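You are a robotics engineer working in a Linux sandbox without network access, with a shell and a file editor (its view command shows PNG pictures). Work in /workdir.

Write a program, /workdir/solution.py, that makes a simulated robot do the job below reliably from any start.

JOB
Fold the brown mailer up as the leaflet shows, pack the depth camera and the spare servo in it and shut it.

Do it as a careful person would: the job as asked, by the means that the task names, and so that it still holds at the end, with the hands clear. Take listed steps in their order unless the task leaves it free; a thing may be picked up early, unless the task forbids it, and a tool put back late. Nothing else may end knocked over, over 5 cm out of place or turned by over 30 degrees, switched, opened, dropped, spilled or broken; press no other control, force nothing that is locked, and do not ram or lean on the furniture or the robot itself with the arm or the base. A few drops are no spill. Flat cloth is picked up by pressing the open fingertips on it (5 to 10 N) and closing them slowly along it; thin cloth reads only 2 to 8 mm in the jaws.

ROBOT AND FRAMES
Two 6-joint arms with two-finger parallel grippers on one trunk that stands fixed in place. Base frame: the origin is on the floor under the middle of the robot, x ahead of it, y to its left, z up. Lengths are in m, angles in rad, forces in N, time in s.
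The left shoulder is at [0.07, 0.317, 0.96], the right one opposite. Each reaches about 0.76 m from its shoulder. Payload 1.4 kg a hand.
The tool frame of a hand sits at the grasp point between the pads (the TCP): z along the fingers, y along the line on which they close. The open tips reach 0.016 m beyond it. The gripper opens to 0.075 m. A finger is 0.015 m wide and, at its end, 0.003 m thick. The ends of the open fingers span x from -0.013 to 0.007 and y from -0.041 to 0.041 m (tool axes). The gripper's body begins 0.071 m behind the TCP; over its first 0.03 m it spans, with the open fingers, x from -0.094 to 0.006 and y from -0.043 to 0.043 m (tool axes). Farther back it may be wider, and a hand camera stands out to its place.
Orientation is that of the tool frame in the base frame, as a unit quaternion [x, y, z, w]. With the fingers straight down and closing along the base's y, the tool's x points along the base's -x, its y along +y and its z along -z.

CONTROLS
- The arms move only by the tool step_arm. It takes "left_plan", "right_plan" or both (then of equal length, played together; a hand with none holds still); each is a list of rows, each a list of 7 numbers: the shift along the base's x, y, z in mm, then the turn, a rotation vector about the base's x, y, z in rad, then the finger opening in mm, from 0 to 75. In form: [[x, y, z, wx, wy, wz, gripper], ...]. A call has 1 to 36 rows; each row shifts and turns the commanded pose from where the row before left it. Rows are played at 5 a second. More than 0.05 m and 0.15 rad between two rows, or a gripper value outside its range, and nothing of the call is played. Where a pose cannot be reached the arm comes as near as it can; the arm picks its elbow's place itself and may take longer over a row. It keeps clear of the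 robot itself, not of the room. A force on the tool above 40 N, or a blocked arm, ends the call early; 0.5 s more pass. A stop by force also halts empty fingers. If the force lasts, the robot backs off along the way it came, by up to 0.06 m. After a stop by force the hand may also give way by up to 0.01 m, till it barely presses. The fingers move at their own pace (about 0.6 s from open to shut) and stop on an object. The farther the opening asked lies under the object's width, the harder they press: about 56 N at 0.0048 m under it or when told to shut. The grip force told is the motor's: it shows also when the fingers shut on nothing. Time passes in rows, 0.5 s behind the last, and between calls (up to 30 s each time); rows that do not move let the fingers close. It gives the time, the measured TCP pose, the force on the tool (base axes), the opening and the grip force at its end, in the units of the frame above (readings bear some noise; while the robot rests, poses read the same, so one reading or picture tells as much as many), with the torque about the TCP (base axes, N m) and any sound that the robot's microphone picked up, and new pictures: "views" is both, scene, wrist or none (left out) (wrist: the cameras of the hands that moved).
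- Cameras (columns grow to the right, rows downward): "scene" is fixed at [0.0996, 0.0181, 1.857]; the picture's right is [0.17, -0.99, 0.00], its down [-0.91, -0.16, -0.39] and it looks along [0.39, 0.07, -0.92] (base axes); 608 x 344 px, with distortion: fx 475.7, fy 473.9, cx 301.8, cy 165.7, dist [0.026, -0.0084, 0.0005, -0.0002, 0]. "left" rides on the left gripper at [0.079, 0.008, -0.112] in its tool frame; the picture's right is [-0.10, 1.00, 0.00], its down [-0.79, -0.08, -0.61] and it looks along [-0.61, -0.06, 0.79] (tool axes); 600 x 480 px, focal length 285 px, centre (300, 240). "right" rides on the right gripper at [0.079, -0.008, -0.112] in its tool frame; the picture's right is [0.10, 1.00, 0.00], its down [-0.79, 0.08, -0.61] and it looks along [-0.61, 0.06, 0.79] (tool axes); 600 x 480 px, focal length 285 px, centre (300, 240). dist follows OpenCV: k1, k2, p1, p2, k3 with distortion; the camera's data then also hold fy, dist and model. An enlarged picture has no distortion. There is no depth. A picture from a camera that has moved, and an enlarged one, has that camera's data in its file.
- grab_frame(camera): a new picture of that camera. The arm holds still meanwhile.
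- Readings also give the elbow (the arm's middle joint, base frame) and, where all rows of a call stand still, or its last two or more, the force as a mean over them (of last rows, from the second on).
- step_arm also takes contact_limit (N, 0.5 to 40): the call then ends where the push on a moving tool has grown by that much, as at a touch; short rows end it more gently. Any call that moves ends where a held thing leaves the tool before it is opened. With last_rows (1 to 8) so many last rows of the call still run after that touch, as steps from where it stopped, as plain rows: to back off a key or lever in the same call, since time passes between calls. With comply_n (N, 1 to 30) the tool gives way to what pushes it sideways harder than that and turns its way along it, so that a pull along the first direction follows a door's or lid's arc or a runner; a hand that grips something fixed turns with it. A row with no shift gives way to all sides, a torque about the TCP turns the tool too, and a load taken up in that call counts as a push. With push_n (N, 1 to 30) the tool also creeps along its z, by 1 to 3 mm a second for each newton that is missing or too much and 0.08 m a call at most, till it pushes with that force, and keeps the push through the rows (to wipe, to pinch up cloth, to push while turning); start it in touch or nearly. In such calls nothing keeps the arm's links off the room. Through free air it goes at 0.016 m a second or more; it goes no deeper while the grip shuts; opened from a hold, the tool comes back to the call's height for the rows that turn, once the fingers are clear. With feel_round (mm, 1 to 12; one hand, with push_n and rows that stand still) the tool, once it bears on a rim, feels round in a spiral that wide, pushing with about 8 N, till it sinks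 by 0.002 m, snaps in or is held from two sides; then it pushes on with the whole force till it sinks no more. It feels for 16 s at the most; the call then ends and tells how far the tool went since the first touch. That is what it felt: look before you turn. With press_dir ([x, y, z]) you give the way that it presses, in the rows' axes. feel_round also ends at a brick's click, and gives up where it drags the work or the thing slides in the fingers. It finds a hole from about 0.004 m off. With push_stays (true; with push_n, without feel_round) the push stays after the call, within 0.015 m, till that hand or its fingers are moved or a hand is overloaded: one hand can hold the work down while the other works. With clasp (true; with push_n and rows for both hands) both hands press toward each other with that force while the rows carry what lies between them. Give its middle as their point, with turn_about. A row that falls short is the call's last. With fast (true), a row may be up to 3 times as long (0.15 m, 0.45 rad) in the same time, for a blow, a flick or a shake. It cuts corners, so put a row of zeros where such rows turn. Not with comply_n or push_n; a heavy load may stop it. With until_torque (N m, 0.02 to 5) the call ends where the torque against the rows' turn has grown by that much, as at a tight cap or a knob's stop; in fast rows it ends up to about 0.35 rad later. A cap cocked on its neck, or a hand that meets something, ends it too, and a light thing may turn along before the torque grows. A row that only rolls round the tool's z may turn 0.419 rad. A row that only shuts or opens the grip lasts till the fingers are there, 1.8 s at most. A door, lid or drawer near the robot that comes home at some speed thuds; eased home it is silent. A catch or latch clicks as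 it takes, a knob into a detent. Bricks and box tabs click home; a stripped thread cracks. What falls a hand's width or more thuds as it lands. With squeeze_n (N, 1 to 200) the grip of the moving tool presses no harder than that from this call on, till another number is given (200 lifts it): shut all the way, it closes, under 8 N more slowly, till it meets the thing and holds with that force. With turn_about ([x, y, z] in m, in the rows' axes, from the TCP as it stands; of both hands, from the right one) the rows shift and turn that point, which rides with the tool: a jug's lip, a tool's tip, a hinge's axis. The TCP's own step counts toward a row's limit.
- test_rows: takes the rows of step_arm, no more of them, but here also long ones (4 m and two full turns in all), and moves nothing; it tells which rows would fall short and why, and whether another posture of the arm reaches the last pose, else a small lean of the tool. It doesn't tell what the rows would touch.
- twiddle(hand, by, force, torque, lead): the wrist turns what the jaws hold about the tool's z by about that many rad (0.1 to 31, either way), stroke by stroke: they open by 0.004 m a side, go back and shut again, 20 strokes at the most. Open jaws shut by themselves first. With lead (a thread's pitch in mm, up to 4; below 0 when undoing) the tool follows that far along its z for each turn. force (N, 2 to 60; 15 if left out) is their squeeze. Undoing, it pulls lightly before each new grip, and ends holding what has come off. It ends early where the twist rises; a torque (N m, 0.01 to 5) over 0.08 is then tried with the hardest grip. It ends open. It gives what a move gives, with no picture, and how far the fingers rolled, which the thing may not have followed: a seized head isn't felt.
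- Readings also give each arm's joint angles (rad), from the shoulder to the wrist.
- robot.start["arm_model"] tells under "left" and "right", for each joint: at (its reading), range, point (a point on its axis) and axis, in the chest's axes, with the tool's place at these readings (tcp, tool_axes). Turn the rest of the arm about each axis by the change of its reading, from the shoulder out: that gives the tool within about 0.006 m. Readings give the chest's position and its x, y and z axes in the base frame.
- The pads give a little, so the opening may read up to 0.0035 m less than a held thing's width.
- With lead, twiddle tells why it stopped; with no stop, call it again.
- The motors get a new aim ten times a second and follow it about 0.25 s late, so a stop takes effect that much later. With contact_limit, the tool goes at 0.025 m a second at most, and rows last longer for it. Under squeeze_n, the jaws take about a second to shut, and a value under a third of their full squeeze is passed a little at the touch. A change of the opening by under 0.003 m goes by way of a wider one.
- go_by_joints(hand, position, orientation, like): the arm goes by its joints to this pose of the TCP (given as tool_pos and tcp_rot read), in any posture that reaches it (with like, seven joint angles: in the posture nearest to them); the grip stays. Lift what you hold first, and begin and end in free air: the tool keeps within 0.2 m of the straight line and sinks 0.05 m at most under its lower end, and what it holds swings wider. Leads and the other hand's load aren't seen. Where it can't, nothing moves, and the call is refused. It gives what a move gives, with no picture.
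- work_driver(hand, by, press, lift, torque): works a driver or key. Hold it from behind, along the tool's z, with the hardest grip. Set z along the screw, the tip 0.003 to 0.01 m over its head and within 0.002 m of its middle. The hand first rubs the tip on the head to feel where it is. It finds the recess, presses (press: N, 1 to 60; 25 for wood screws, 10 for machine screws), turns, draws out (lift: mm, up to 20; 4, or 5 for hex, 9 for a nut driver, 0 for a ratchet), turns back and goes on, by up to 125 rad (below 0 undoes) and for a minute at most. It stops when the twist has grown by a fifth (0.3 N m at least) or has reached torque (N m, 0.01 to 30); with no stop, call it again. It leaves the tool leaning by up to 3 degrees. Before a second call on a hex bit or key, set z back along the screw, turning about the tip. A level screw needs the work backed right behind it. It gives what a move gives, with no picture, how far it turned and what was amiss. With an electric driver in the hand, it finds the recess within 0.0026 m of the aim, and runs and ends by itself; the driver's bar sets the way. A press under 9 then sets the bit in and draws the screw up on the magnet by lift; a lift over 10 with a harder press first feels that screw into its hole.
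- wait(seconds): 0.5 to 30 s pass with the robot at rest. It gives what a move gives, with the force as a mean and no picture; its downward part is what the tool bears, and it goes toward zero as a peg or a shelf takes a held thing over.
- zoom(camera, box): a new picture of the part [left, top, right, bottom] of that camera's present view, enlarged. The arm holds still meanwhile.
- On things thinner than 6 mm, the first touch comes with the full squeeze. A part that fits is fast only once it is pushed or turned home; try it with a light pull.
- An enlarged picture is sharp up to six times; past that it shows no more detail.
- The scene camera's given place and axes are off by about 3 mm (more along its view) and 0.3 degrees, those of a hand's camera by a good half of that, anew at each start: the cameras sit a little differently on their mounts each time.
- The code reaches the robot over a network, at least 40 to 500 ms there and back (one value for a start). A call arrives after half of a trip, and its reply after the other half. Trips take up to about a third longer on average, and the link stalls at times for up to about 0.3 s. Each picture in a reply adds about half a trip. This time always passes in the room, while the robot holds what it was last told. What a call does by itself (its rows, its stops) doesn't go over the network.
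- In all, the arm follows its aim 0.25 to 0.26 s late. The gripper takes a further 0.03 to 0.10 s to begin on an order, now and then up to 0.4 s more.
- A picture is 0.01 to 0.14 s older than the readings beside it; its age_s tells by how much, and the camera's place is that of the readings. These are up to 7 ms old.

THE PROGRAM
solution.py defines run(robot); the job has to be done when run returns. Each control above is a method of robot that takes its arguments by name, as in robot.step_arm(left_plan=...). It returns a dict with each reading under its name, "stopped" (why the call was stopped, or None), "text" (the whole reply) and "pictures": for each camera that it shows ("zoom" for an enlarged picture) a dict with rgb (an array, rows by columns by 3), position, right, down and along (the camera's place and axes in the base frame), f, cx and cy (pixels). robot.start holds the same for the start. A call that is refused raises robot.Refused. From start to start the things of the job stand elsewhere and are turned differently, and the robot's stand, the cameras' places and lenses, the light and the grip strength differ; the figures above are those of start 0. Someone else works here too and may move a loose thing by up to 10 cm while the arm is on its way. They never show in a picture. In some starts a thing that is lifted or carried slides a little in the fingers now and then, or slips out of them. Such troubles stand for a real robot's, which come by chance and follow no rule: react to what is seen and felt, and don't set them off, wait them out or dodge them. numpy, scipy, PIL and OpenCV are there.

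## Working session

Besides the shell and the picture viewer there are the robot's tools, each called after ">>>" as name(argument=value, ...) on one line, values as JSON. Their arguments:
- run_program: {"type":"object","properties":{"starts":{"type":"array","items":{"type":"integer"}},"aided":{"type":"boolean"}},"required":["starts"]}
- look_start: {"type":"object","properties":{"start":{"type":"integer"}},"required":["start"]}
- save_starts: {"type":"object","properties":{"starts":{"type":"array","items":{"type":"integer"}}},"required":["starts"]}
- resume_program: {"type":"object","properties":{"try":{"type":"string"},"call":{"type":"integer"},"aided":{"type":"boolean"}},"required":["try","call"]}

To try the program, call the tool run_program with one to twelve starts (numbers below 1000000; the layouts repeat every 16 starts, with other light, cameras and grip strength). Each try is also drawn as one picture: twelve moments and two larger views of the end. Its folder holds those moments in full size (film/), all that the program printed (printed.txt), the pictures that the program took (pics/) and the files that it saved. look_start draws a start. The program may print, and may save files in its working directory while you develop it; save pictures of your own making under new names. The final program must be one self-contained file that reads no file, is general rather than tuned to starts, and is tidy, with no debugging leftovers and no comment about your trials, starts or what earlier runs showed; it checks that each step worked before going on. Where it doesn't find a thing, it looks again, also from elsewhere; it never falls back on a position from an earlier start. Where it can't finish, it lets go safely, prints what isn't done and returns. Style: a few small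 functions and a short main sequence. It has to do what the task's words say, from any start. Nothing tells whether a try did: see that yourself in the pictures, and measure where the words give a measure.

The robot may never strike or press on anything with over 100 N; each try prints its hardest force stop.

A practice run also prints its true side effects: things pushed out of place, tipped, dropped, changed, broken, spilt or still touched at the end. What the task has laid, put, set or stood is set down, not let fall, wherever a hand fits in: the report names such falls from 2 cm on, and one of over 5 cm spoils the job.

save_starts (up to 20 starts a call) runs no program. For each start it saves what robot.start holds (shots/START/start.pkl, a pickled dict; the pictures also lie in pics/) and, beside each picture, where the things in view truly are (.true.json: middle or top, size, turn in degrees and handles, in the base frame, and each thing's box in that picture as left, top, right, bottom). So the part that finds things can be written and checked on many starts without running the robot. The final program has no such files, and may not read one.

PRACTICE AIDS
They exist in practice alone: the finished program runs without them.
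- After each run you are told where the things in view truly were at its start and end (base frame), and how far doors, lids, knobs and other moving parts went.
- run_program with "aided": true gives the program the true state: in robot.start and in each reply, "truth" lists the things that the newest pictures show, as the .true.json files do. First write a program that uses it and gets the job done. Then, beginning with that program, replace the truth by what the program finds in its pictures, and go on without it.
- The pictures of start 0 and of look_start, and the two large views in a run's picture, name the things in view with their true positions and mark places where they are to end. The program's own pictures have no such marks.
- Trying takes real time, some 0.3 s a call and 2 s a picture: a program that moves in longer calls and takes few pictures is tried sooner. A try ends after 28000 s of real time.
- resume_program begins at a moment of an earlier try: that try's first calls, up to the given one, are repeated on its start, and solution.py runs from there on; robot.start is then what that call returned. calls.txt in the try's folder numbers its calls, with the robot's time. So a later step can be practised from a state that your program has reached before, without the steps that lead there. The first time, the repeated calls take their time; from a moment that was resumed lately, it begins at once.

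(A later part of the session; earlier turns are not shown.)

```bash
cd /workdir && cat src/a_math.py src/b_arm.py
```

```text
"""Folds the mailer, packs the depth camera and the servo, and shuts the lid.

Lengths are in mm and angles in degrees. Poses are 4 x 4 matrices.
"""
import re
from collections import namedtuple
from contextlib import suppress
from itertools import pairwise, product

import cv2
import numpy as np
from scipy.optimize import least_squares
from scipy.spatial import cKDTree
from scipy.spatial.transform import Rotation

X, Y, Z = np.eye(3)
inv = np.linalg.inv
norm = np.linalg.norm


class Failed(Exception):
    """A step could not be done."""


# ---------------------------------------------------------------- geometry

def sin(degrees):
    return np.sin(np.radians(degrees))


def cos(degrees):
    return np.cos(np.radians(degrees))


def heading(vector):
    return np.degrees(np.arctan2(vector[1], vector[0]))


def wrap(degrees, period=360):
    return (degrees + period / 2) % period - period / 2


def unit(vector):
    vector = np.asarray(vector, float)
    return vector / (norm(vector, axis=-1, keepdims=True) + 1e-12)


def pose(place=(0, 0, 0), rotation=np.eye(3)):
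    result = np.eye(4)
    result[:3, :3], result[:3, 3] = rotation, place
    return result


def rotation(vector):
    """The rotation matrix of a rotation vector in degrees."""
    return cv2.Rodrigues(np.radians(np.asarray(vector, float)))[0]


def turn(axis, degrees, about=(0, 0, 0)):
    matrix = rotation(unit(axis) * degrees)
    return pose(about - matrix @ about, matrix)


def nudge(six):
    """The pose made of three shifts and a rotation vector."""
    return pose(six[:3], rotation(six[3:]))


def difference(to, start):
    """The shift and the rotation vector that lead from one pose to another."""
    spin = Rotation.from_matrix(to[:3, :3] @ start[:3, :3].T).as_rotvec(degrees=True)
    return np.r_[to[:3, 3] - start[:3, 3], spin]


def moved(start, six):
    """The reverse of difference."""
    return pose(start[:3, 3] + six[:3], rotation(six[3:]) @ start[:3, :3])


def apply(transform, points):
    return np.asarray(points, float) @ transform[:3, :3].T + transform[:3, 3]


def axes(z, x):
    """The rotation whose z axis is z and whose x axis lies nearest to x."""
    z = unit(z)
    x = unit(x - z * (z @ x))
    return np.c_[x, np.cross(z, x), z]


# ---------------------------------------------------------------- arms

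TIP = np.array([1.2, 0, 16])
WRIST = np.array([-44, 0, -166])
WRIST_LINK = 74
FULL_STRETCH = 508
JOINTS = [0, 1, 3, 4, 5, 6]
LINK_MASSES = (1.3, 0.9, 0.45, 0.35, 0.6)
SAG_PER_NM = np.array([0, 0.07, 0.13, 0.35, 0.35, 0])
GIVE_PER_NM = np.array([0.17, 0.17, 0.17, 2.1, 3.2, 5.7])
# Usual size of an arm's errors: joint zeros, camera mount, arm mount.
ERROR_SPREAD = np.array([1, 1, 1, 2, 2, 2, 2, 1.5, 2, 0.2, 0.2, 0.2, 12, 12, 4, 0.6, 0.6, 0.6])


class Arm:
    """One arm: the model that the robot reports, and that model's errors as learnt from pictures."""

    def __init__(self, start, name):
        model = start["arm_model"][name]
        chest = np.array(start["chest position"]) * 1000
        self.name, self.side = name, 1 if name == "right" else -1
        self.zero = np.degrees(model["at"])[JOINTS]
        self.range = np.degrees(model["range"])[JOINTS]
        self.points = np.array(model["point"])[JOINTS] * 1000 + chest
        self.axes = unit(np.array(model["axis"])[JOINTS])
        tool = np.array(model["tool_axes"])
        self.tool = pose(np.array(model["tcp"]) * 1000 + chest, axes(tool[2], tool[0]))
        self.error = np.zeros(len(ERROR_SPREAD))
        self.read(start)
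        self.mount = inv(self.reading) @ camera_pose(start["pictures"][name])
        self.resync()
        self.grip = float(np.clip(self.opening, 0, 75))

    def read(self, reply):
        self.reading = pose(np.array(reply[self.name + "_tool_pos"]) * 1000,
                            Rotation.from_quat(reply[self.name + "_tcp_rot"]).as_matrix())
        self.joints = self.solve(self.reading, np.degrees(reply[self.name + "_joint angles"])[JOINTS])
        self.force = np.array(reply.get(self.name + "_mean force", reply[self.name + "_wrist_force"]))
        self.opening = reply[self.name + "_opening"] * 1000

    def resync(self):
        """Take the measured pose as the commanded one, as the robot does after a stop."""
        self.command, self.aim_joints, self.aim = self.reading, self.joints, self.pose

    def chain(self, joints):
        """The tool's pose and each joint's point and axis at these joint angles."""
        frame, points, directions = np.eye(4), [], []
        for point, axis, angle in zip(self.points, self.axes, joints - self.zero):
            points.append(apply(frame, point))
            directions.append(frame[:3, :3] @ axis)
            frame = frame @ turn(axis, angle, point)
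        return frame @ self.tool, np.array(points), np.array(directions)

    def solve(self, target, joints):
        """The joint angles, near the given ones, at which the model puts the tool at the target."""
        scale = np.r_[np.full(3, np.degrees(1 / 200)), np.ones(3)]
        for _ in range(40):
            tool, points, directions = self.chain(joints)
            miss = difference(target, tool) * scale
            if abs(miss).max() < 0.005:
                break
            jacobian = np.r_[np.cross(directions, tool[:3, 3] - points).T / 200, directions.T]
            step = np.linalg.solve(jacobian.T @ jacobian + 1e-3 * np.eye(6), jacobian.T @ miss)
            joints = joints + step * min(1, 25 / abs(step).max())
        return joints

    def stretch(self, tool):
        """How far from the shoulder the forearm has to end for the tool to be there."""
        wrist = apply(tool, WRIST) - (*self.points[0, :2], self.points[1, 2])
        outward = unit(wrist * (1, 1, 0))
        link = WRIST_LINK * unit(outward * (outward @ tool[:3, 2]) + Z * tool[2, 2])
        return norm(wrist - link - outward * norm(self.points[1, :2] - self.points[0, :2]))

    def reaches(self, tool, spare=8):
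        """Whether the arm gets there with room to spare, and with the hand's camera clear of the robot."""
        joints = self.solve(tool, self.zero)
        ahead, _, height = apply(tool, (98, 0, -135)) - spare
        return (self.stretch(tool) < FULL_STRETCH - spare and (ahead > 165 or height > 900)
                and (abs(joints - self.range.mean(1)) < np.ptp(self.range, axis=1) / 2 - spare).all())

    def within_reach(self, tool):
        """The pose, leant about its tips as far as it takes for the arm to reach it."""
        tips = apply(tool, TIP)
        for _ in range(30):
            if self.stretch(tool) < FULL_STRETCH:
                break
            tool = turn(np.cross(tips - self.points[0], Z), 1, tips) @ tool
        return tool

    def within_range(self, joints):
        """The joint angles cut to their ranges; the tool's attitude yields, the place of its tips doesn't."""
        low, high = (self.range + (2, -2)).T
        tips = apply(self.chain(joints)[0], TIP)
        for _ in range(5):
            if (joints > high).any() or (joints < low).any():
                joints = self.solve(tip_at(tips, self.chain(joints.clip(low, high))[0][:3, :3]), joints)
        return joints.clip(low, high)

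    def sag(self, joints):
        """How far the joints give under the arm's weight, which the motors don't see."""
        tool, points, directions = self.chain(joints)
        centres = [points[1:3].mean(0), points[2:4].mean(0), points[4], points[5], apply(tool, (-44, 0, -90))]
        torque = np.zeros(6)
        for link, (centre, mass) in enumerate(zip(centres, LINK_MASSES), 2):
            torque[:link] += mass * 9.81e-3 * (np.cross(Z, centre - points) * directions).sum(1)[:link]
        return torque * SAG_PER_NM

    def true_pose(self, joints, error):
        mounting = pose(self.points[0]) @ nudge(error[12:]) @ pose(-self.points[0])
        return mounting @ self.chain(joints + error[:6] + self.sag(joints))[0]

    def true_camera(self, joints, error):
        return self.true_pose(joints, error) @ moved(self.mount, error[6:12])

    @property
    def pose(self):
        return self.true_pose(self.joints, self.error)

    def pushing(self, target, force, finger=0):
        """The aim at which the soft joints leave the tool at the target while its tips exert a force."""
        tool, points, directions = self.chain(self.solve(target, self.aim_joints))
        torque = np.cross(directions, apply(tool, TIP + finger * Y) - points) @ force / 1000
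        give = torque * (GIVE_PER_NM + SAG_PER_NM)
        return moved(target, np.r_[np.radians(give) @ np.cross(directions, tool[:3, 3] - points), give @ directions])

    def row_to(self, target, grip):
        """The step_arm row that takes the true tool from its last aim to the target."""
        mounting = pose(self.points[0]) @ nudge(self.error[12:]) @ pose(-self.points[0])
        joints = self.solve(self.within_reach(inv(mounting) @ target), self.aim_joints) - self.error[:6]
        joints = self.within_range(joints - self.sag(joints))
        for _ in range(30):
            command = self.chain(joints)[0]
            step = difference(command, self.command)
            if norm(step[:3]) < 49 and norm(step[3:]) < 8.5:
                break
            joints = 0.8 * joints + 0.2 * self.aim_joints
        self.command, self.aim_joints, self.aim, self.grip = command, joints, target, grip
        return [*map(float, step[:3]), *map(float, np.radians(step[3:])), float(grip)]


class Rig:
    """Both arms, their cameras and what has been learnt with them."""

    def __init__(self, robot):
        self.robot = robot
        self.left, self.right = self.arms = Arm(robot.start, "left"), Arm(robot.start, "right")
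        self.heard = ""
        self.surveys = []
        self.free_strip = None

    def arm(self, side):
        return self.right if side > 0 else self.left

    def move(self, paths, speed=30, spin=7, rest=0, **options):
        """Lead the arms along their paths, side by side.

        A path is a list of poses, each alone or paired with a finger opening.
        speed and spin are the largest shift and turn of a row; rest adds rows that stand still.
        """
        rows = {arm: [] for arm in paths}
        last = {arm: (arm.aim, arm.grip) for arm in paths}
        for index in range(max(map(len, paths.values()))):
            stops = {arm: path[min(index, len(path) - 1)] for arm, path in paths.items()}
            stops = {arm: stop if isinstance(stop, tuple) else (stop, last[arm][1]) for arm, stop in stops.items()}
            steps = {arm: difference(stops[arm][0], last[arm][0]) for arm in paths}
            count = max(int(max(norm(step[:3]) / speed, norm(step[3:]) / spin) + 0.999) or 1 for step in steps.values())
            for arm, (start, grip) in last.items():
                rows[arm] += [(moved(start, steps[arm] * part), grip + (stops[arm][1] - grip) * part)
                              for part in np.arange(1, count + 1) / count]
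            last = stops
        for arm in paths:
            rows[arm] += [last[arm]] * rest
        for first in range(0, max(map(len, rows.values())), 36):
            self.play({arm: rows[arm][first:first + 36] for arm in paths}, options)

    def play(self, rows, options):
        plans = {arm.name + "_plan": [arm.row_to(*row) for row in rows[arm]] for arm in rows}
        self.reply = self.robot.step_arm(**plans, **options)
        self.heard += " ".join(re.findall("heard: .*", self.reply["text"]))
        for arm in self.arms:
            arm.read(self.reply)
        if self.reply["stopped"] or "out of reach" in self.reply["text"]:
            for arm in rows:
                arm.resync()
            if "left the tool" not in self.reply["text"]:
                raise Failed(self.reply["stopped"] or "a pose is out of reach")
            done = max(int(re.search(r"row (\d+)", self.reply["text"])[1]) - 2, 0)
            self.move({arm: rows[arm][done:] for arm in rows}, **options)

    def look(self, arm):
        picture = self.robot.grab_frame(camera=arm.name)["pictures"][arm.name]
        return View(picture, arm.true_camera(arm.joints, arm.error), arm.pose)
```

```bash
cd /workdir && cat src/c_model.py src/d_vision.py
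```

```text
# ---------------------------------------------------------------- the mailer

TABLE = 740
CARD = 3


def die_cut():
    """The panels of the flat blank: parent, a point of the crease, the way away from it, outline.

    The origin is the middle of the floor panel; y leads to the lid and x to the right.
    Panels that come in pairs are named (name, side), with side -1 for left and 1 for right.
    """
    def both(half):
        return half + [(-x, y) for x, y in half[::-1] if x]

    panels = {
        "floor": (None, None, None, both([(83.3, -51.5), (83.3, 51.5)])),
        "front": ("floor", -51.5 * Y, -Y, both([(0, -101), (6, -103), (10.5, -111.8), (80, -111.8), (80, -51.5)])),
        "back": ("floor", 51.5 * Y, Y, both([(80, 51.5), (80, 112.5)])),
        "lid": ("back", 112.5 * Y, Y, both([(72.5, 112.5), (72.5, 212.9)])),
        "flap": ("lid", 212.9 * Y, Y,
                 both([(67.2, 212.9), (67.2, 244), (66, 251.5), (61.3, 258.7), (54, 264), (45, 266)])),
    }
    ear = [(80, 54.5), (122.5, 54.5), (126.5, 58.5), (126.5, 94), (102, 108.5), (80, 110)]
    pairs = {
        "front ear": ("front", 80, [(x, -y) for x, y in ear[::-1]]),
        "back ear": ("back", 80, ear),
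        "outer": ("floor", 83.3, [(83.3, -52.7), (144.2, -52.7), (144.2, 52.7), (83.3, 52.7)]),
        "top": ("outer", 144.2, [(144.2, -48.6), (151, -48.3), (151, 48.3), (144.2, 48.6)]),
        "inner": ("top", 151, [(151, -48.3), (209, -45.3), (209, -10), (212, -9), (212, 9), (209, 10),
                               (209, 45.3), (151, 48.3)]),
        "wing": ("lid", 71.7, [(72.5, 115), (80, 116), (87, 119), (97, 125), (107.5, 135), (116, 145.5),
                               (123.3, 157), (123.3, 186.5), (72.5, 204.5)]),
    }
    for side in (-1, 1):
        for name, (parent, crease, outline) in pairs.items():
            panels[name, side] = (parent if parent in panels else (parent, side), side * crease * X, side * X,
                                  [(side * x, y) for x, y in outline][::side])
    return panels


PANELS = die_cut()
NAMES = list(PANELS)
CORNERS = {name: np.array([(x, y, CARD / 2) for x, y in panel[3]]) for name, panel in PANELS.items()}
MAP_ORIGIN = np.array([-220, -120])


def panel_maps():
    """For each panel a map of the flat blank, two pixels to the mm, that marks where it lies."""
    maps = np.zeros((len(PANELS), 800, 880), np.uint8)
    for image, (_, _, _, outline) in zip(maps, PANELS.values()):
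        cv2.fillPoly(image, [np.round((np.array(outline) - MAP_ORIGIN) * 2).astype(np.int32)], 1)
    return maps.astype(bool)


def rim_points():
    """Points along all panels' outlines: the panel's number, the point, the way along the outline."""
    rim = []
    for number, (_, _, _, outline) in enumerate(PANELS.values()):
        corners = np.c_[outline, np.zeros(len(outline))]
        for start, end in zip(corners, np.roll(corners, -1, 0)):
            length, along = norm(end - start), unit(end - start)
            if length > 11:
                rim += [(number, start + along * way, along)
                        for way in np.linspace(2.5, length - 2.5, int(length / 4))]
    return [np.array(column) for column in zip(*rim)]


PANEL_MAPS = panel_maps()
RIM_PANEL, RIM_POINT, RIM_ALONG = rim_points()
RIM_OUTWARD = np.cross(RIM_ALONG, Z)


class Mailer:
    """Where the mailer lies and how far each panel is folded."""

    def __init__(self, place, folds=()):
        self.pose = place
        self.folds = {**dict.fromkeys(NAMES[1:], 0.0), **dict(folds)}

    def folded(self, folds):
        return Mailer(self.pose, {**self.folds, **folds})

    def mirrored(self, side):
        """The mailer with the folds of the given side on its right."""
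        return self.folded({(name[0], name[1] * side): fold for name, fold in self.folds.items() if type(name) is tuple})

    def place(self, tool, side=1):
        """A tool pose in the mailer's frame, meant for its right side, as it is in the room for the given side."""
        return self.pose @ np.diag([side, 1, 1, 1]) @ tool @ np.diag([1, side, 1, 1])

    def frames(self):
        """For each panel, the pose that takes points of the flat blank to where they are now."""
        frames = {"floor": self.pose}
        for name in NAMES[1:]:
            parent, crease, away, _ = PANELS[name]
            frames[name] = frames[parent] @ turn((away[1], -away[0], 0), self.folds[name], crease + Z * CARD / 2)
        return frames

    def solids(self):
        """The corners of each panel."""
        return [apply(frame, CORNERS[name]) for name, frame in self.frames().items()]

    def middle(self):
        """The point on the table around which the card is spread."""
        return apply(self.pose, 40 * cos(self.folds["back"]) * Y)


def first_hit(frames, origin, rays, faces=(0, CARD)):
    """The number of the panel that each ray meets first, or -1, and how far along the ray that is."""
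    start = np.einsum("pi,pij->pj", origin - frames[:, :3, 3], frames[:, :3, :3]).T[..., None]
    along = np.moveaxis(frames[:, :3, :3], 2, 0) @ rays.T
    distances = []
    for face in faces:
        distance = (face - start[2]) / (along[2] + 1e-12)
        column, row = (np.clip((start[axis] + along[axis] * distance - MAP_ORIGIN[axis]) * 2 + 0.5, 0, last).astype(int)
                       for axis, last in enumerate((879, 799)))
        met = PANEL_MAPS[np.arange(len(frames))[:, None], row, column] & (distance > 0)
        distances.append(np.where(met, distance, np.inf))
    distances = np.min(distances, 0)
    nearest = distances.min(0)
    return np.where(nearest < np.inf, distances.argmin(0), -1), nearest


# ---------------------------------------------------------------- seeing

def block(low, high):
    """The corners of a cuboid."""
    return np.array(list(product(*zip(low, high))), float)


FINGER = np.array([(9, 34, 19), (-7, 34, 19), (9, 43, 19), (-60, 34, -35), (9, 34, -70), (9, 62, -48), (9, 64, -74)])
OPEN_HAND = [FINGER, FINGER * (1, -1, 1), block((-90, -54, -110), (8, 54, -61))]


def camera_pose(picture):
    return pose(np.array(picture["position"]) * 1000, axes(picture["along"], np.array(picture["right"])))


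def sample(image, pixels):
    pixels = pixels.astype(np.float32)
    return cv2.remap(image, pixels[..., 0], pixels[..., 1], cv2.INTER_LINEAR)


class View:
    """A picture from an open hand. warmth is about 1 on card, -1 on the table and 0 on grey."""

    def __init__(self, picture, place, tool):
        self.pose = place
        self.focal = np.array([picture["f"], picture.get("fy", picture["f"])])
        self.centre = np.array([picture["cx"], picture["cy"]]) - 0.5
        self.bend = np.array(picture.get("dist", (0, 0)))[:2]
        self.rgb = cv2.GaussianBlur(picture["rgb"].astype(np.float32), (0, 0), 0.7)
        self.clear = 1 - self.mask([apply(tool, part) for part in OPEN_HAND])
        red, green, blue = cv2.split(cv2.GaussianBlur(self.rgb, (0, 0), 0.8))
        hue = (red - blue) / (red + blue + 20)
        cold = np.median(np.r_[hue[hue < -0.09], np.full(2000, -0.17)])
        warm = np.median(np.r_[hue[hue > cold + 0.27], np.full(2000, cold + 0.35)])
        self.warmth = (2 * (hue - cold) / min(warm - cold, 0.38) - 1).astype(np.float32)
        self.card = np.clip(3 * (self.warmth - 0.45), -1, 1) * self.clear
        self.purple = np.clip(10 * (red + blue - 2 * green) / (red + blue + 20) - 1.2, -1, 1) * self.clear
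        self.foreign = np.maximum(np.clip(2.2 - 4 * abs(self.warmth), -1, 1) * self.clear, self.purple)
        down, across = np.gradient(np.log(self.rgb[..., 0] + 20))
        self.grain = cv2.GaussianBlur(np.dstack([across ** 2 - down ** 2, 2 * across * down, self.clear]), (0, 0), 1.3)

    def project(self, points, place=None):
        local = apply(inv(self.pose if place is None else place), points)
        flat = local[..., :2] / np.maximum(local[..., 2:], 10)
        square = np.minimum((flat ** 2).sum(-1, keepdims=True), 1)
        return flat * (1 + self.bend[0] * square + self.bend[1] * square ** 2) * self.focal + self.centre

    def rays(self, pixels):
        flat = (np.asarray(pixels, float) - self.centre) / self.focal
        square = np.minimum((flat ** 2).sum(-1, keepdims=True), 1)
        flat = flat / (1 + self.bend[0] * square + self.bend[1] * square ** 2)
        return unit(np.concatenate([flat, np.ones_like(square)], -1) @ self.pose[:3, :3].T)

    def on_table(self, pixels):
        rays, eye = self.rays(pixels), self.pose[:3, 3]
        return eye + rays * (TABLE - eye[2]) / np.minimum(rays[..., 2:], -0.01)

    def mask(self, solids, place=None):
        """The pixels that convex solids cover, each given by its corners."""
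        mask = np.zeros(self.rgb.shape[:2], np.uint8)
        corners = np.round(self.project(np.concatenate(solids), place) * 8).astype(np.int32)
        for part in np.split(corners, np.cumsum([len(solid) for solid in solids[:-1]], dtype=int)):
            cv2.fillConvexPoly(mask, cv2.convexHull(part), 1, shift=3)
        return mask

    def covered(self, layer, solids, place=None):
        mask = self.mask(solids, place)
        return cv2.mean(layer, mask)[0] * cv2.countNonZero(mask)

    def rim_support(self, frames):
        """How much of the panels' visible rims lies on edges in the picture, less how much doesn't, in pixels."""
        eye, own = self.pose[:3, 3], frames[RIM_PANEL]
        points = np.einsum("nij,nj->ni", own[:, :3, :3], RIM_POINT + Z * CARD / 2) + own[:, :3, 3]
        visible = first_hit(frames, eye, points - eye, [CARD / 2])[1] > 0.985
        pixel = self.project(points[visible])
        along = np.einsum("nij,nj->ni", own[visible, :3, :3], RIM_ALONG[visible])
        across, down = unit(self.project(points[visible] + along) - pixel).T
        straight, slant, clear = sample(self.grain, pixel[None])[0].T
        strength = np.sqrt(np.maximum(straight * (down ** 2 - across ** 2) - slant * 2 * across * down, 0))
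        pairs = cKDTree(pixel).query_pairs(8, output_type="ndarray")
        overlap = 1 - norm(pixel[pairs[:, 0]] - pixel[pairs[:, 1]], axis=1) / 8
        crowd = 1 + np.bincount(pairs.ravel(), overlap.repeat(2), len(pixel))
        return (8 * clear / crowd * (strength / (strength + 0.015) - 0.4)).sum()

    def misfit(self, layer, solids):
        """The share of pixels, just inside or just outside the solids' outline, that belie it."""
        mask = self.mask(solids)
        grown, shrunk = ([change(mask, np.ones((size, size))) for size in (5, 15)] for change in (cv2.dilate, cv2.erode))
        inside, outside = layer[shrunk[0] > shrunk[1]], layer[grown[1] > grown[0]]
        return max(((band < -0.5).sum() + 3) / (np.count_nonzero(band) + 3) for band in (inside, -outside))


def climb(score, steps, levels=4):
    """The highest score, and the change that gives it, found from no change in steps that halve."""
    change = np.zeros(len(steps[0]))
    best = score(change)
    for level in range(levels):
        before = None
        while best != before:
            before = best
            for step in np.r_[steps, -steps] / 2 ** level:
                while (value := score(change + step)) > best:
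                    best, change = value, change + step
    return best, change


def slid(place, change):
    """A pose shifted over the table and turned about the vertical."""
    return moved(place, np.array([change[0], change[1], 0, 0, 0, change[2]]))


def settle(score, places, step):
    """The pose with the highest score that can be reached from any of the places."""
    tries = [(*climb(lambda change: score(slid(place, change)), np.diag((step, step, 8))), place) for place in places]
    _, change, place = max(tries, key=lambda result: result[0])
    return slid(place, change)


class Outline:
    """Those points of the mailer's rims that have no card behind them, and where a picture has them."""

    def __init__(self, view, mailer, reach):
        self.view, eye = view, view.pose[:3, 3]
        frames = np.array(list(mailer.frames().values()))
        upper = np.array([apply(inv(frame), eye)[2] > CARD / 2 for frame in frames])
        self.panel, self.point = RIM_PANEL, RIM_POINT + np.outer(upper[RIM_PANEL], Z * CARD)
        pixel = view.project(self.places(frames))
        along = unit(view.project(self.places(frames, RIM_ALONG)) - pixel)
        normal = np.c_[along[:, 1], -along[:, 0]]
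        normal *= np.sign(((view.project(self.places(frames, RIM_OUTWARD)) - pixel) * normal).sum(1))[:, None]
        other_face = view.project(self.places(frames, np.outer(1 - 2 * upper[RIM_PANEL], Z * CARD)))
        cut = np.clip(((other_face - pixel) * normal).sum(1), 0, 15)
        offset, kept = self.search(pixel, normal, cut, reach)
        kept &= first_hit(frames, eye, view.rays(pixel - 3 * normal))[0] == self.panel
        kept &= first_hit(frames, eye, view.rays(pixel + (cut + 5)[:, None] * normal))[0] < 0
        self.panel, self.point, self.normal = self.panel[kept], self.point[kept], normal[kept]
        self.pixel = (pixel + normal * offset[:, None])[kept]

    def places(self, frames, offset=0):
        frames = frames[self.panel]
        return np.einsum("nij,nj->ni", frames[:, :3, :3], self.point + offset) + frames[:, :3, 3]

    def search(self, pixel, normal, cut, reach):
        """Along each normal, the step from card to the background or to the dark cut edge before it."""
        view, steps = self.view, np.arange(-reach - 1, reach + 1.1, 0.5)
        line = pixel[:, None] + normal[:, None] * steps[:, None]
        beyond = line + (cut + 4)[:, None, None] * normal[:, None]
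        red, _, blue = np.moveaxis(sample(view.rgb, line), -1, 0)
        lit = sample(view.rgb, line - 2.5 * normal[:, None])[..., 0] > 1.25 * sample(view.rgb, beyond)[..., 0]
        fall = -np.where((cut[:, None] > 1.5) & lit, np.gradient(red, axis=1), np.gradient(1.5 * (red - blue), axis=1))
        fits = (sample(view.card, line - 2.5 * normal[:, None]) > 0) & (sample(view.card, beyond) < -0.5)
        best = (fall * fits)[:, 1:-1].argmax(1) + 1
        before, peak, after = (fall[np.arange(len(best)), best + shift] for shift in (-1, 0, 1))
        fine = np.clip((before - after) / np.minimum(2 * (before - 2 * peak + after), -1e-6), -1, 1)
        return steps[best] + fine / 2, (peak > 3) & fits[np.arange(len(best)), best]

    def misses(self, frames, place=None):
        return ((self.view.project(self.places(frames), place) - self.pixel) * self.normal).sum(1)


def agreement(mailer, views):
    solids = mailer.solids()
    return sum(view.covered(view.card, solids) for view in views)


def seek(mailer, views, shift=0, spin=0):
    """The mailer moved to where it covers most card, sought from starts up to a shift and a spin away."""
    def score(place):
        return agreement(Mailer(place, mailer.folds), views)

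    line = np.arange(-shift, shift + 1, 50)
    places = [slid(mailer.pose, change) for change in product(line, line, np.arange(-spin, spin + 1, 20))]
    return Mailer(settle(score, sorted(places, key=score)[-6:], 16), mailer.folds)


def evidence(mailer, views):
    frames = np.array(list(mailer.frames().values()))
    return agreement(mailer, views) + 8 * sum(view.rim_support(frames) for view in views)


def refold(mailer, views, expected, doubtful):
    """The mailer with its folds as the pictures have them; without clear evidence, as expected."""
    def score(folds):
        trial = mailer.folded(folds)
        return evidence(trial, views) - 15 * sum(abs(trial.folds[name] - expected[name]) ** 0.5 for name in expected)

    for name in doubtful:
        mailer = mailer.folded(max(({name: angle} for angle in [mailer.folds[name], *range(-45, 126, 5)]), key=score))
    loose = [name for name in NAMES[1:] if name in doubtful or name in NAMES[1:5] and expected["back"] > 30]
    steps = [[name == moving for name in loose] for moving in loose]
    steps += [[(name == moving) - 1.5 * (PANELS[name][0] == moving) for name in loose]
              for moving in loose if moving in ("back", "lid")]
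    angles = np.array([mailer.folds[name] for name in loose])
    if loose:
        angles = angles + climb(lambda change: score(dict(zip(loose, angles + change))), 3.0 * np.array(steps), 2)[1]
    return mailer.folded(dict(zip(loose, angles)))


def refit(mailer, views):
    """The mailer moved on the table to match its outline in the pictures."""
    def misses(change):
        frames = slid(mailer.pose, change) @ panels
        return np.concatenate([change / 12] + [outline.misses(frames) for outline in outlines])

    change, panels = np.zeros(3), inv(mailer.pose) @ np.array(list(mailer.frames().values()))
    for reach in (10, 5, 4):
        outlines = [Outline(view, Mailer(slid(mailer.pose, change), mailer.folds), reach) for view in views]
        change = least_squares(misses, change, loss="cauchy", f_scale=reach / 6, ftol=1e-4).x
    return Mailer(slid(mailer.pose, change), mailer.folds)


def interpret(mailer, views, doubtful):
    """The mailer as the pictures show it, and how badly that fits them."""
    seen = mailer
    for shift, spin, names in ((0, 0, doubtful), (150, 60, NAMES[1:] if mailer.folds["back"] > 30 else doubtful)):
        seen = refit(seek(seen, views, shift, spin), views)
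        for _ in range(2):
            seen = refit(refold(seen, views, mailer.folds, names), views)
        misfit = np.mean([view.misfit(view.card, seen.solids()) for view in views])
        if misfit < 0.05:
            break
    return seen, misfit


def locate_camera(view, blank):
    """Correct a view's pose by the blank's outline; give the matrix that weighs errors of that pose, or None."""
    start, solids, frames = view.pose, blank.solids(), np.array(list(blank.frames().values()))
    layer = np.where(view.foreign > 0, 0, view.card)
    change = np.r_[0, 0, 0, climb(lambda spin: view.covered(layer, solids, moved(start, np.r_[0, 0, 0, spin]))
                                  - 10 * spin @ spin, 2 * np.eye(3), 3)[1]]
    for reach in (30, 15, 8, 5, 4):
        view.pose = moved(start, change)
        outline = Outline(view, blank, reach)
        if len(outline.panel) < 40:
            return None
        fit = least_squares(lambda six: np.r_[outline.misses(frames, moved(start, six)), six[:3] / 30, six[3:] / 10],
                            change, loss="cauchy", f_scale=reach / 8)
        change = fit.x
    view.pose = moved(start, change)
    covariance = inv(fit.jac.T @ fit.jac) + np.diag([0.5, 0.5, 0.5, 0.12, 0.12, 0.12]) ** 2
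    return inv(np.linalg.cholesky(covariance)) if np.median(abs(fit.fun)) < 0.45 else None


def learn_errors(arms, surveys):
    """Fit the arms' errors, and where the blank lay in each survey, to all sightings of it.

    A sighting is an arm, its joint angles, its camera's pose relative to the blank and a weight matrix.
    Gives the blank's pose in the last survey, and how far each sighting in that survey is off.
    """
    def misses(values):
        errors, changes = values[:36].reshape(2, -1), values[36:].reshape(-1, 3)
        return np.concatenate([*errors / ERROR_SPREAD] + [
            weight @ difference(arm.true_camera(joints, errors[arms.index(arm)]), slid(place, change) @ seen)
            for (place, sightings), change in zip(surveys, changes) for arm, joints, seen, weight in sightings])

    fit = least_squares(misses, np.r_[arms[0].error, arms[1].error, np.zeros(3 * len(surveys))],
                        x_scale="jac", loss="soft_l1", f_scale=2.5, ftol=1e-4)
    for arm, error in zip(arms, fit.x[:36].reshape(2, -1)):
        arm.error, arm.aim = error, arm.true_pose(arm.aim_joints, error)
    place, sightings = surveys[-1]
    return slid(place, fit.x[-3:]), norm(fit.fun.reshape(-1, 6)[-len(sightings):], axis=1)


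def free_strip(views, blank):
    """How far ahead of the robot the table begins, and how far it is free from there."""
    marks = np.arange(150, 760, 5)
    places = np.array([[(x, y, TABLE) for y in range(-140, 141, 5)] for x in marks])
    bare = np.zeros(places.shape[:2])
    for view in views:
        free = (view.warmth < -0.5) | (cv2.dilate(view.mask(blank.solids()), np.ones((7, 7))) > 0)
        bare += sample(np.float32(2 * free - 1) * view.clear, view.project(places))
    balance = np.cumsum((bare > 0).sum(1) - 3 * (bare < 0).sum(1))
    return marks[balance[marks < 450].argmin()], marks[marks > 450][balance[marks > 450].argmax()]
```

```bash
cd /workdir && cat src/e_hands.py src/f_items.py src/f_layout.py
```

```text
# ---------------------------------------------------------------- placing the hands

SIDES = (1, -1)


def facing(azimuth, tilt, roll=0):
    """Fingers tilted from straight down toward an azimuth. Without roll, the hand's camera trails."""
    ahead = np.array([cos(azimuth), sin(azimuth), 0])
    return axes(ahead * sin(tilt) - Z * cos(tilt), -ahead * cos(tilt) - Z * sin(tilt)) @ rotation(Z * roll)


def tip_at(place, attitude, finger=0):
    """The tool's pose with the middle of the tips, or a tip that far along the jaws' line, at a place."""
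    return pose(place, attitude) @ pose(-TIP - finger * Y)


def touching(folds, panel, spot, attitude, gap=0):
    """The tool's pose with the shut fingertips on a panel's outer face, at a spot of the flat blank."""
    frame = Mailer(np.eye(4), folds).frames()[panel]
    corner = abs(frame[:3, 2] @ attitude) @ (5.2, 2, 0)
    return tip_at(apply(frame, (*spot, -corner - gap)), attitude)


def mirrored(tool, side):
    """A tool pose meant for the right side, as it is for the given side."""
    return np.diag([side, 1, 1, 1]) @ tool @ np.diag([1, side, 1, 1])


def raised(tool, height):
    return pose(Z * height) @ tool


def drawn_back(tool, distance):
    return tool @ pose(-Z * distance)


def keyed(value, attitudes):
    """The attitude at a value, from a table of attitudes."""
    return facing(*(np.interp(value, list(attitudes), column) for column in zip(*attitudes.values())))


def on_panel(box, panel, angle, spot, attitude, gap=0, side=1):
    """The tool's pose on a panel folded to an angle. Paired panels are described for the right side."""
    right = (panel[0], 1) if isinstance(panel, tuple) else panel
    return box.place(touching({**box.mirrored(side).folds, right: angle}, right, spot, attitude, gap), side)


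def lid_grasp(box, side):
    """The pose of the hand of that side where it grips the standing lid."""
    lid = Mailer(np.eye(4), box.folds).frames()["lid"]
    lean = rotation(X * max(0, 82 - box.folds["back"] - box.folds["lid"]))
    return box.pose @ mirrored(lid @ tip_at((56, 186, 1.5), lean @ axes((-sin(48), -cos(48), 0), X)), side)


def front_grasp(box, side):
    """The pose of the hand of that side where it grips the standing front wall."""
    wall = Mailer(np.eye(4), box.folds).frames()["front"]
    return box.pose @ mirrored(wall @ tip_at((46, -90, 1.5), axes((-sin(33), cos(33), 0), X)), side)


def aside(arm):
    """Where a hand is out of the way and overlooks the middle of the table."""
    return tip_at((310, -arm.side * 270, TABLE + 240), facing(arm.side * 60, 22))


def beside(arm, box, offset=(0, -190, 195), azimuth=80, tilt=28, roll=0):
    """A pose beside the mailer, or as near to that as is within easy reach, described for the right hand."""
    mirror, foot = (1, arm.side, 1), np.r_[arm.points[0, :2], TABLE]
    way = (box.middle() - foot) * mirror
    swing = heading(way) - 43
    way = unit(way) * np.clip(norm(way), 400, 490) + rotation(Z * swing) @ offset
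    return tip_at(foot + way * mirror, facing(arm.side * (azimuth + swing), tilt, arm.side * roll))


# ---------------------------------------------------------------- small moves

def observe(rig, box, doubtful=()):
    """The mailer as both hands' cameras see it, starting from what is expected."""
    for offset in ((0, 0, 0), (-60, 0, 40), (30, 0, 60)):
        rig.move({arm: [(pose(offset) @ beside(arm, box), 75)] for arm in rig.arms}, rest=3)
        seen, misfit = interpret(box, [rig.look(arm) for arm in rig.arms], doubtful)
        if misfit < 0.2:
            return seen
    raise Failed("the mailer can't be made out")


def hold_down(rig, arm, tool, force):
    rig.move({arm: [(drawn_back(tool, 95), 0), drawn_back(tool, 30), raised(tool, 5)]}, rest=1)
    rig.move({arm: [tool, arm.pushing(tool, -force * Z)]}, speed=5, rest=1)


def take(rig, arm, tool, opening=30, approach=50):
    rig.move({arm: [(drawn_back(tool, approach), opening), drawn_back(tool, 15), tool]}, rest=1)
    rig.move({arm: [(tool, 0)]}, rest=4)
    if not 1 < arm.opening < 8:
        raise Failed("the hand has missed the card")


def let_go(rig, arm, tool, opening=30, retreat=50):
    rig.move({arm: [tool, (tool, opening)]}, speed=5, rest=2)
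    rig.move({arm: [drawn_back(tool, retreat)]}, speed=20)


def insist(rig, arm, tool):
    """Make up for what the soft joints have given, and stay till the crease has set."""
    for rest in (1, 1, 15):
        lag = difference(tool, arm.pose)
        rig.move({arm: [moved(arm.aim, lag * min(1, 6 / norm(lag[:3])))]}, speed=4, rest=rest)


def carry(rig, arm, box, tool, goal):
    """Slide the gripped mailer to the goal."""
    way, grasp = difference(goal, box.pose), inv(box.pose) @ tool
    rig.move({arm: [raised(moved(box.pose, way * part) @ grasp, 5) for part in np.linspace(0, 1, 16)]}, speed=12)
    rig.move({arm: [goal @ grasp]}, speed=5)
    return Mailer(goal, box.folds)


def set_down(rig, arm, tool):
    """Lower what the hand holds till it bears on something, and leave it there."""
    with suppress(Failed):
        rig.move({arm: [tool]}, speed=3, rest=2, contact_limit=14)
    rig.move({arm: [(arm.aim, min(arm.opening + 8, 75))]}, rest=3)


def back_off(rig):
    """Let go of whatever the hands hold or press on, and draw them out."""
    for arm in sorted(rig.arms, key=lambda arm: 1 < arm.opening < 8):
        if arm.grip == 0 and arm.opening > 14:
            set_down(rig, arm, raised(arm.pose, TABLE + 7 - apply(arm.pose, TIP)[2]))
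        with suppress(Failed):
            rig.move({arm: [(arm.pose, min(arm.opening + 20 * (1 < arm.opening < 25), 75))]}, speed=5, rest=3, squeeze_n=200)
        if arm.pose[2, 3] < TABLE + 205:
            with suppress(Failed):
                rig.move({arm: [drawn_back(arm.aim, 70), raised(drawn_back(arm.aim, 70), 30)]}, speed=12)


# ---------------------------------------------------------------- the things to pack

# An item's frame has x along the way that the hand faces it. slot is its pose in the mailer.
Item = namedtuple("Item", "name side parts purple brass hold width slot tilt")
SERVO = Item("servo", -1, [block((-18.5, -20, 0), (16.5, 20, 20)), block((7, -27, 1), (10, 27, 19))],
             [block((-9.5, -20, 0), (5.5, 20, 20))], [block((17, -12, 7), (22, -6, 13))],
             (-8, 0, 7), 40, pose((-24, 25, CARD)) @ turn(Z, 90), 42)
CAMERA = Item("depth camera", 1, [block((-45, -16, 0), (45, 16, 18))], [], [],
              (0, 0, 6), 32, pose((20, -14, CARD + 2)) @ turn(X, 7) @ turn(Z, 180), 12)
ITEMS = (SERVO, CAMERA)


def match(view, item, places):
    """The item's pose that fits the picture best, sought from the places, or None if even that fits badly."""
    def solids(place, parts=item.parts):
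        return [apply(place, part) for part in parts]

    def score(place):
        return sum(weight * view.covered(layer, solids(place, parts)) for weight, layer, parts in cues if parts)

    around = [part + np.sign(part - part.mean(0)) * (9, 9, 0) for part in item.parts]
    cues = (2, view.foreign, item.parts), (-1, view.foreign, around), (1, view.purple, item.purple), (5, view.card, item.brass)
    place = settle(score, places, 8)
    place = settle(score, [slid(place, (0, 0, yaw)) for yaw in (-5, 5, 175, 185)], 4)
    inside = view.mask(solids(place)) > 0
    whole = (abs(view.project(solids(place)[0]) - view.centre) < view.centre).all() and view.clear[inside].mean() > 0.8
    if not whole or view.misfit(view.foreign, solids(place)) > 0.25:
        return None
    right_colour = ((view.purple[inside] > 0).mean() > 0.08) == bool(item.purple)
    on_table = (view.warmth[view.mask(solids(place, around)) > inside] < -0.5).mean() > 0.45
    return place if right_colour and on_table == (place[2, 3] < TABLE + 1) else None


def spot(view, item):
    """The item's pose on the table, if the picture shows it."""
    patches = cv2.morphologyEx((view.foreign > 0).astype(np.uint8), cv2.MORPH_OPEN, np.ones((5, 5)))
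    _, _, stats, centres = cv2.connectedComponentsWithStats(patches)
    for area, point in zip(stats[1:, cv2.CC_STAT_AREA], view.on_table(centres[1:])):
        size = area * (apply(inv(view.pose), point)[2] / view.focal[0]) ** 2
        if 600 < size < 6500 and point[0] > 150 and norm(point[:2] - (60, -300 * item.side)) < 760:
            place = match(view, item, [pose(point) @ turn(Z, yaw) for yaw in range(0, 360, 45)])
            if place is not None:
                return place


def point_at(rig, side, point):
    """A view of a point on the table from the hand of that side."""
    arm = rig.arm(side)
    way = point[:2] - arm.points[0, :2]
    tool = drawn_back(tip_at(point, facing(heading(way), np.interp(norm(way), (300, 700), (5, 40)))), 235)
    rig.move({arm: [(tool, 75)], rig.arm(-side): [aside(rig.arm(-side))]}, rest=3)
    return rig.look(arm)


def find(rig, item):
    for x, y in ((420, 350), (400, 180), (600, 330), (580, 130), (480, 480), (300, 400), (720, 300), (330, 60)):
        place = spot(point_at(rig, item.side, np.array([x, -item.side * y, TABLE])), item)
        if place is not None:
            return place
    raise Failed(f"the {item.name} is nowhere to be seen")


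def check_grip(arm, item):
    if arm.opening < 14:
        raise Failed(f"the {item.name} is not in the hand")


def pick_up(rig, item, place, grasp):
    """Look at the item once more from close by, grip it and raise it a little."""
    arm = rig.arm(item.side)
    rig.move({arm: [(raised(drawn_back(place @ grasp, 95), 15), 75)]}, rest=3)
    place = match(rig.look(arm), item, [place])
    if place is None or not arm.reaches(place @ grasp, 3):
        raise Failed(f"the {item.name} is no longer where it was")
    tool = place @ grasp
    rig.move({arm: [(raised(tool, 45), item.width + 24), raised(tool, 22)]}, rest=1)
    rig.move({arm: [tool]}, speed=6, rest=1)
    rig.move({arm: [(tool, 0)]}, rest=4)
    rig.move({arm: [raised(tool, 14)]}, speed=6, rest=1)
    check_grip(arm, item)


def grasps(item, tilts):
    return [tip_at(item.hold, facing(azimuth, tilt)) for tilt in tilts for azimuth in (0, 180)]


def parking_place(rig, item, place, box):
    """A patch of bare table at the item's end of it, away from the mailer."""
    x, y = max(rig.free_strip[0] + 85, 380), max(402, 295 - item.side * box.middle()[1])
    points = [np.array([x + ahead, -item.side * (y + out), TABLE]) for ahead in (0, 70, 140) for out in (0, 50)]
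    view = point_at(rig, item.side, points[0])
    itself = view.mask([apply(place, item.parts[0] * (1.4, 1.8, 1))])
    taken = np.maximum(view.foreign, view.card).clip(0) * (1 - itself)
    for point in points:
        if view.covered(taken, [block(point - (60, 40, 0), point + (60, 40, 0))]) < 80:
            return pose(point)
    raise Failed(f"there is no free place for the {item.name}")


def park(rig, item, place, box):
    """Carry the item, close over the table, to where it is out of the way and handy for packing."""
    arm, site = rig.arm(item.side), parking_place(rig, item, place, box)
    for yaw, grasp in product((0, -45, -70), grasps(item, (15, 30, 45))):
        start, end = place @ grasp, site @ turn(Z, yaw) @ grasp
        if arm.reaches(start) and arm.reaches(end):
            break
    else:
        raise Failed(f"the {item.name} is out of reach")
    pick_up(rig, item, place, grasp)
    start = arm.aim
    way = np.r_[end[:2, 3] - start[:2, 3], heading(end[:, 2]) - heading(start[:, 2])]
    rig.move({arm: [slid(start, way * part) for part in np.linspace(0.125, 1, 8)]}, speed=20, spin=5, rest=1)
    check_grip(arm, item)
    set_down(rig, arm, end)
    rig.move({arm: [raised(end, 30), raised(end, 130)]}, speed=20)


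def in_the_way(place, box):
    return abs(place[1, 3]) < 382 or norm(place[:3, 3] - box.middle()) < 260


def put_aside(rig, box, item):
    """Park the item if it is in the way. Tells whether it was found out of the way already."""
    place = find(rig, item)
    if in_the_way(place, box):
        park(rig, item, place, box)
    return not in_the_way(place, box)


def lies_inside(rig, box, item):
    arm = rig.arm(item.side)
    over = [box.place(tip_at((x, -28, 135), facing(180, 10)), item.side) for x in (130, 0)]
    rig.move({arm: [(tool, 75) for tool in over]}, rest=3)
    place = match(rig.look(arm), item, [box.pose @ pose(item.slot[:3, 3]) @ turn(Z, yaw) for yaw in (0, 45, 90, 135)])
    rig.move({arm: [over[0]]})
    return place is not None and (abs(apply(inv(box.pose), place[:3, 3])[:2]) < (60, 38)).all()


def pack(rig, box, item):
    """Lay the item in the mailer. Tells whether it is seen there."""
    arm, place = rig.arm(item.side), find(rig, item)
    grasp = tip_at(item.hold, facing(0, item.tilt))
    if not item.purple and place[0, 0] < 0:
        place = place @ turn(Z, 180)
    if in_the_way(place, box) or not arm.reaches(place @ grasp):
        park(rig, item, place, box)
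        return False
    pick_up(rig, item, place, grasp)
    end = box.pose @ item.slot @ grasp
    above = raised(drawn_back(end, 20), 62)
    outside = pose(box.pose[:3, :3] @ (item.side * 160, -15, 0)) @ drawn_back(end, 20)
    rig.move({arm: [outside, raised(outside, 62), above]}, speed=20, spin=5, rest=1)
    check_grip(arm, item)
    rig.move({arm: [raised(drawn_back(end, 4), 12)]}, speed=8)
    set_down(rig, arm, end)
    rig.move({arm: [raised(above, 25)]}, speed=12)
    return lies_inside(rig, box, item)


# ---------------------------------------------------------------- laying the mailer out

# Viewpoints of the right hand: its place from the blank's middle; its azimuth, tilt and roll.
SURVEY = [((-40, -140, 180), 138, 0, 0), ((-50, -135, 70), 148, 30, 30), ((60, -190, 80), 90, 57, 40),
          ((0, -170, 190), 100, 45, 0), ((40, -130, 130), 20, 58, -60), ((-20, -120, 160), 50, 0, 90),
          ((-10, -90, 75), 50, 50, 90)]


def find_blank(rig):
    for ahead in (0, 80, -40):
        rig.move({arm: [(pose(ahead * X) @ aside(arm), 75)] for arm in rig.arms}, rest=3)
        views = [rig.look(arm) for arm in rig.arms]
        blank = seek(Mailer(pose((450, 50, TABLE))), views, 250, 180)
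        if agreement(blank, views) > 0.5 * sum(view.covered(view.clear, blank.solids()) for view in views) > 5000:
            return blank
    raise Failed("the mailer is nowhere to be seen")


def survey(rig, blank):
    """Look at the flat blank from many sides, and learn from it how far the arms' readings are off."""
    for _ in range(3):
        sightings, views = [], []
        for viewpoint in SURVEY:
            goals = {arm: beside(arm, blank, *viewpoint) for arm in rig.arms}
            arms = [arm for arm in goals if arm.reaches(goals[arm])]
            rig.move({arm: [(goals[arm] if arm in arms else arm.aim, 75)] for arm in goals}, speed=40, rest=3)
            for arm in arms:
                view = rig.look(arm)
                if (weight := locate_camera(view, blank)) is not None:
                    sightings.append((arm, arm.joints, inv(blank.pose) @ view.pose, weight))
                    views.append(view)
        if min(sum(sighting[0] is arm for sighting in sightings) for arm in rig.arms) >= 3:
            place, misses = learn_errors(rig.arms, rig.surveys + [(blank.pose, sightings)])
            if np.percentile(misses, 80) < 5:
                for view in views:
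                    view.pose = place @ inv(blank.pose) @ view.pose
                rig.surveys.append((place, sightings))
                rig.free_strip = free_strip(views, Mailer(place))
                return observe(rig, Mailer(place))
        blank = find_blank(rig)
    raise Failed("the views of the mailer don't agree")


def drag(rig, blank, goal):
    """Press on the blank with both hands and slide it; with one, unturned, if the other doesn't reach it."""
    middle, shift = blank.middle() + CARD * Z, Mailer(goal).middle() - blank.middle()
    spin = np.clip(difference(goal, blank.pose)[5], -50, 50)
    spots = {arm: -arm.side * 92 * Y for arm in rig.arms}

    def at(arm, part, height=0):
        way = middle + spots[arm] - arm.points[0]
        attitude = facing(heading(way) + 5 * arm.side, np.interp(norm(way[:2]), (490, 580), (13, 35)))
        return tip_at(middle + shift * part + rotation(Z * spin * (part - 0.5)) @ spots[arm] + Z * height, attitude)

    def sliding(arm, part, friction=0.4):
        course = unit(at(arm, part + 0.01)[:3, 3] - at(arm, part)[:3, 3])
        return arm.pushing(at(arm, part), 7 * (friction * course - Z))

    if any(norm((middle + spots[arm] - arm.points[0])[:2]) > 490 for arm in spots):
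        spots, spin = {rig.arm(-middle[1]): 40 * unit(shift)}, 0
    idle = {arm: [aside(arm)] for arm in rig.arms}
    rig.move(idle | {arm: [(at(arm, 0, 50), 0), at(arm, 0, 7)] for arm in spots}, rest=1)
    rig.move({arm: [sliding(arm, 0, 0)] for arm in spots}, speed=3, rest=1)
    rig.move({arm: [sliding(arm, part) for part in np.linspace(0.1, 1, 10)] for arm in spots}, speed=12)
    rig.move({arm: [at(arm, 1), at(arm, 1, 4), at(arm, 1, 60)] for arm in spots})
    return Mailer(pose(shift) @ turn(Z, spin, middle) @ blank.pose, blank.folds)


def shift_by_hand(rig, box, goal):
    """Grip the standing lid or, once its wings are in the way, the front wall, and carry the mailer to the goal."""
    side = 1 if goal[0, 0] + box.pose[0, 0] < 0 else -1
    grasp, *room = (front_grasp, 30, 190) if box.folds["wing", side] > 30 else (lid_grasp, 50, 70)
    take(rig, rig.arm(side), grasp(box, side), *room)
    box = carry(rig, rig.arm(side), box, grasp(box, side), goal)
    let_go(rig, rig.arm(side), grasp(box, side), *room)
    return box


def bring(rig, box, goal):
    """Bring the mailer to the goal, unless it is near enough."""
    for _ in range(7):
        way, flat = difference(goal, box.pose), box.folds["back"] < 30
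        if norm(way[:3]) < (14 if flat else 28) and abs(way[5]) < (5 if flat else 10):
            return box
        box = observe(rig, (drag if flat else shift_by_hand)(rig, box, goal))
    raise Failed("the mailer doesn't get to its place")
```

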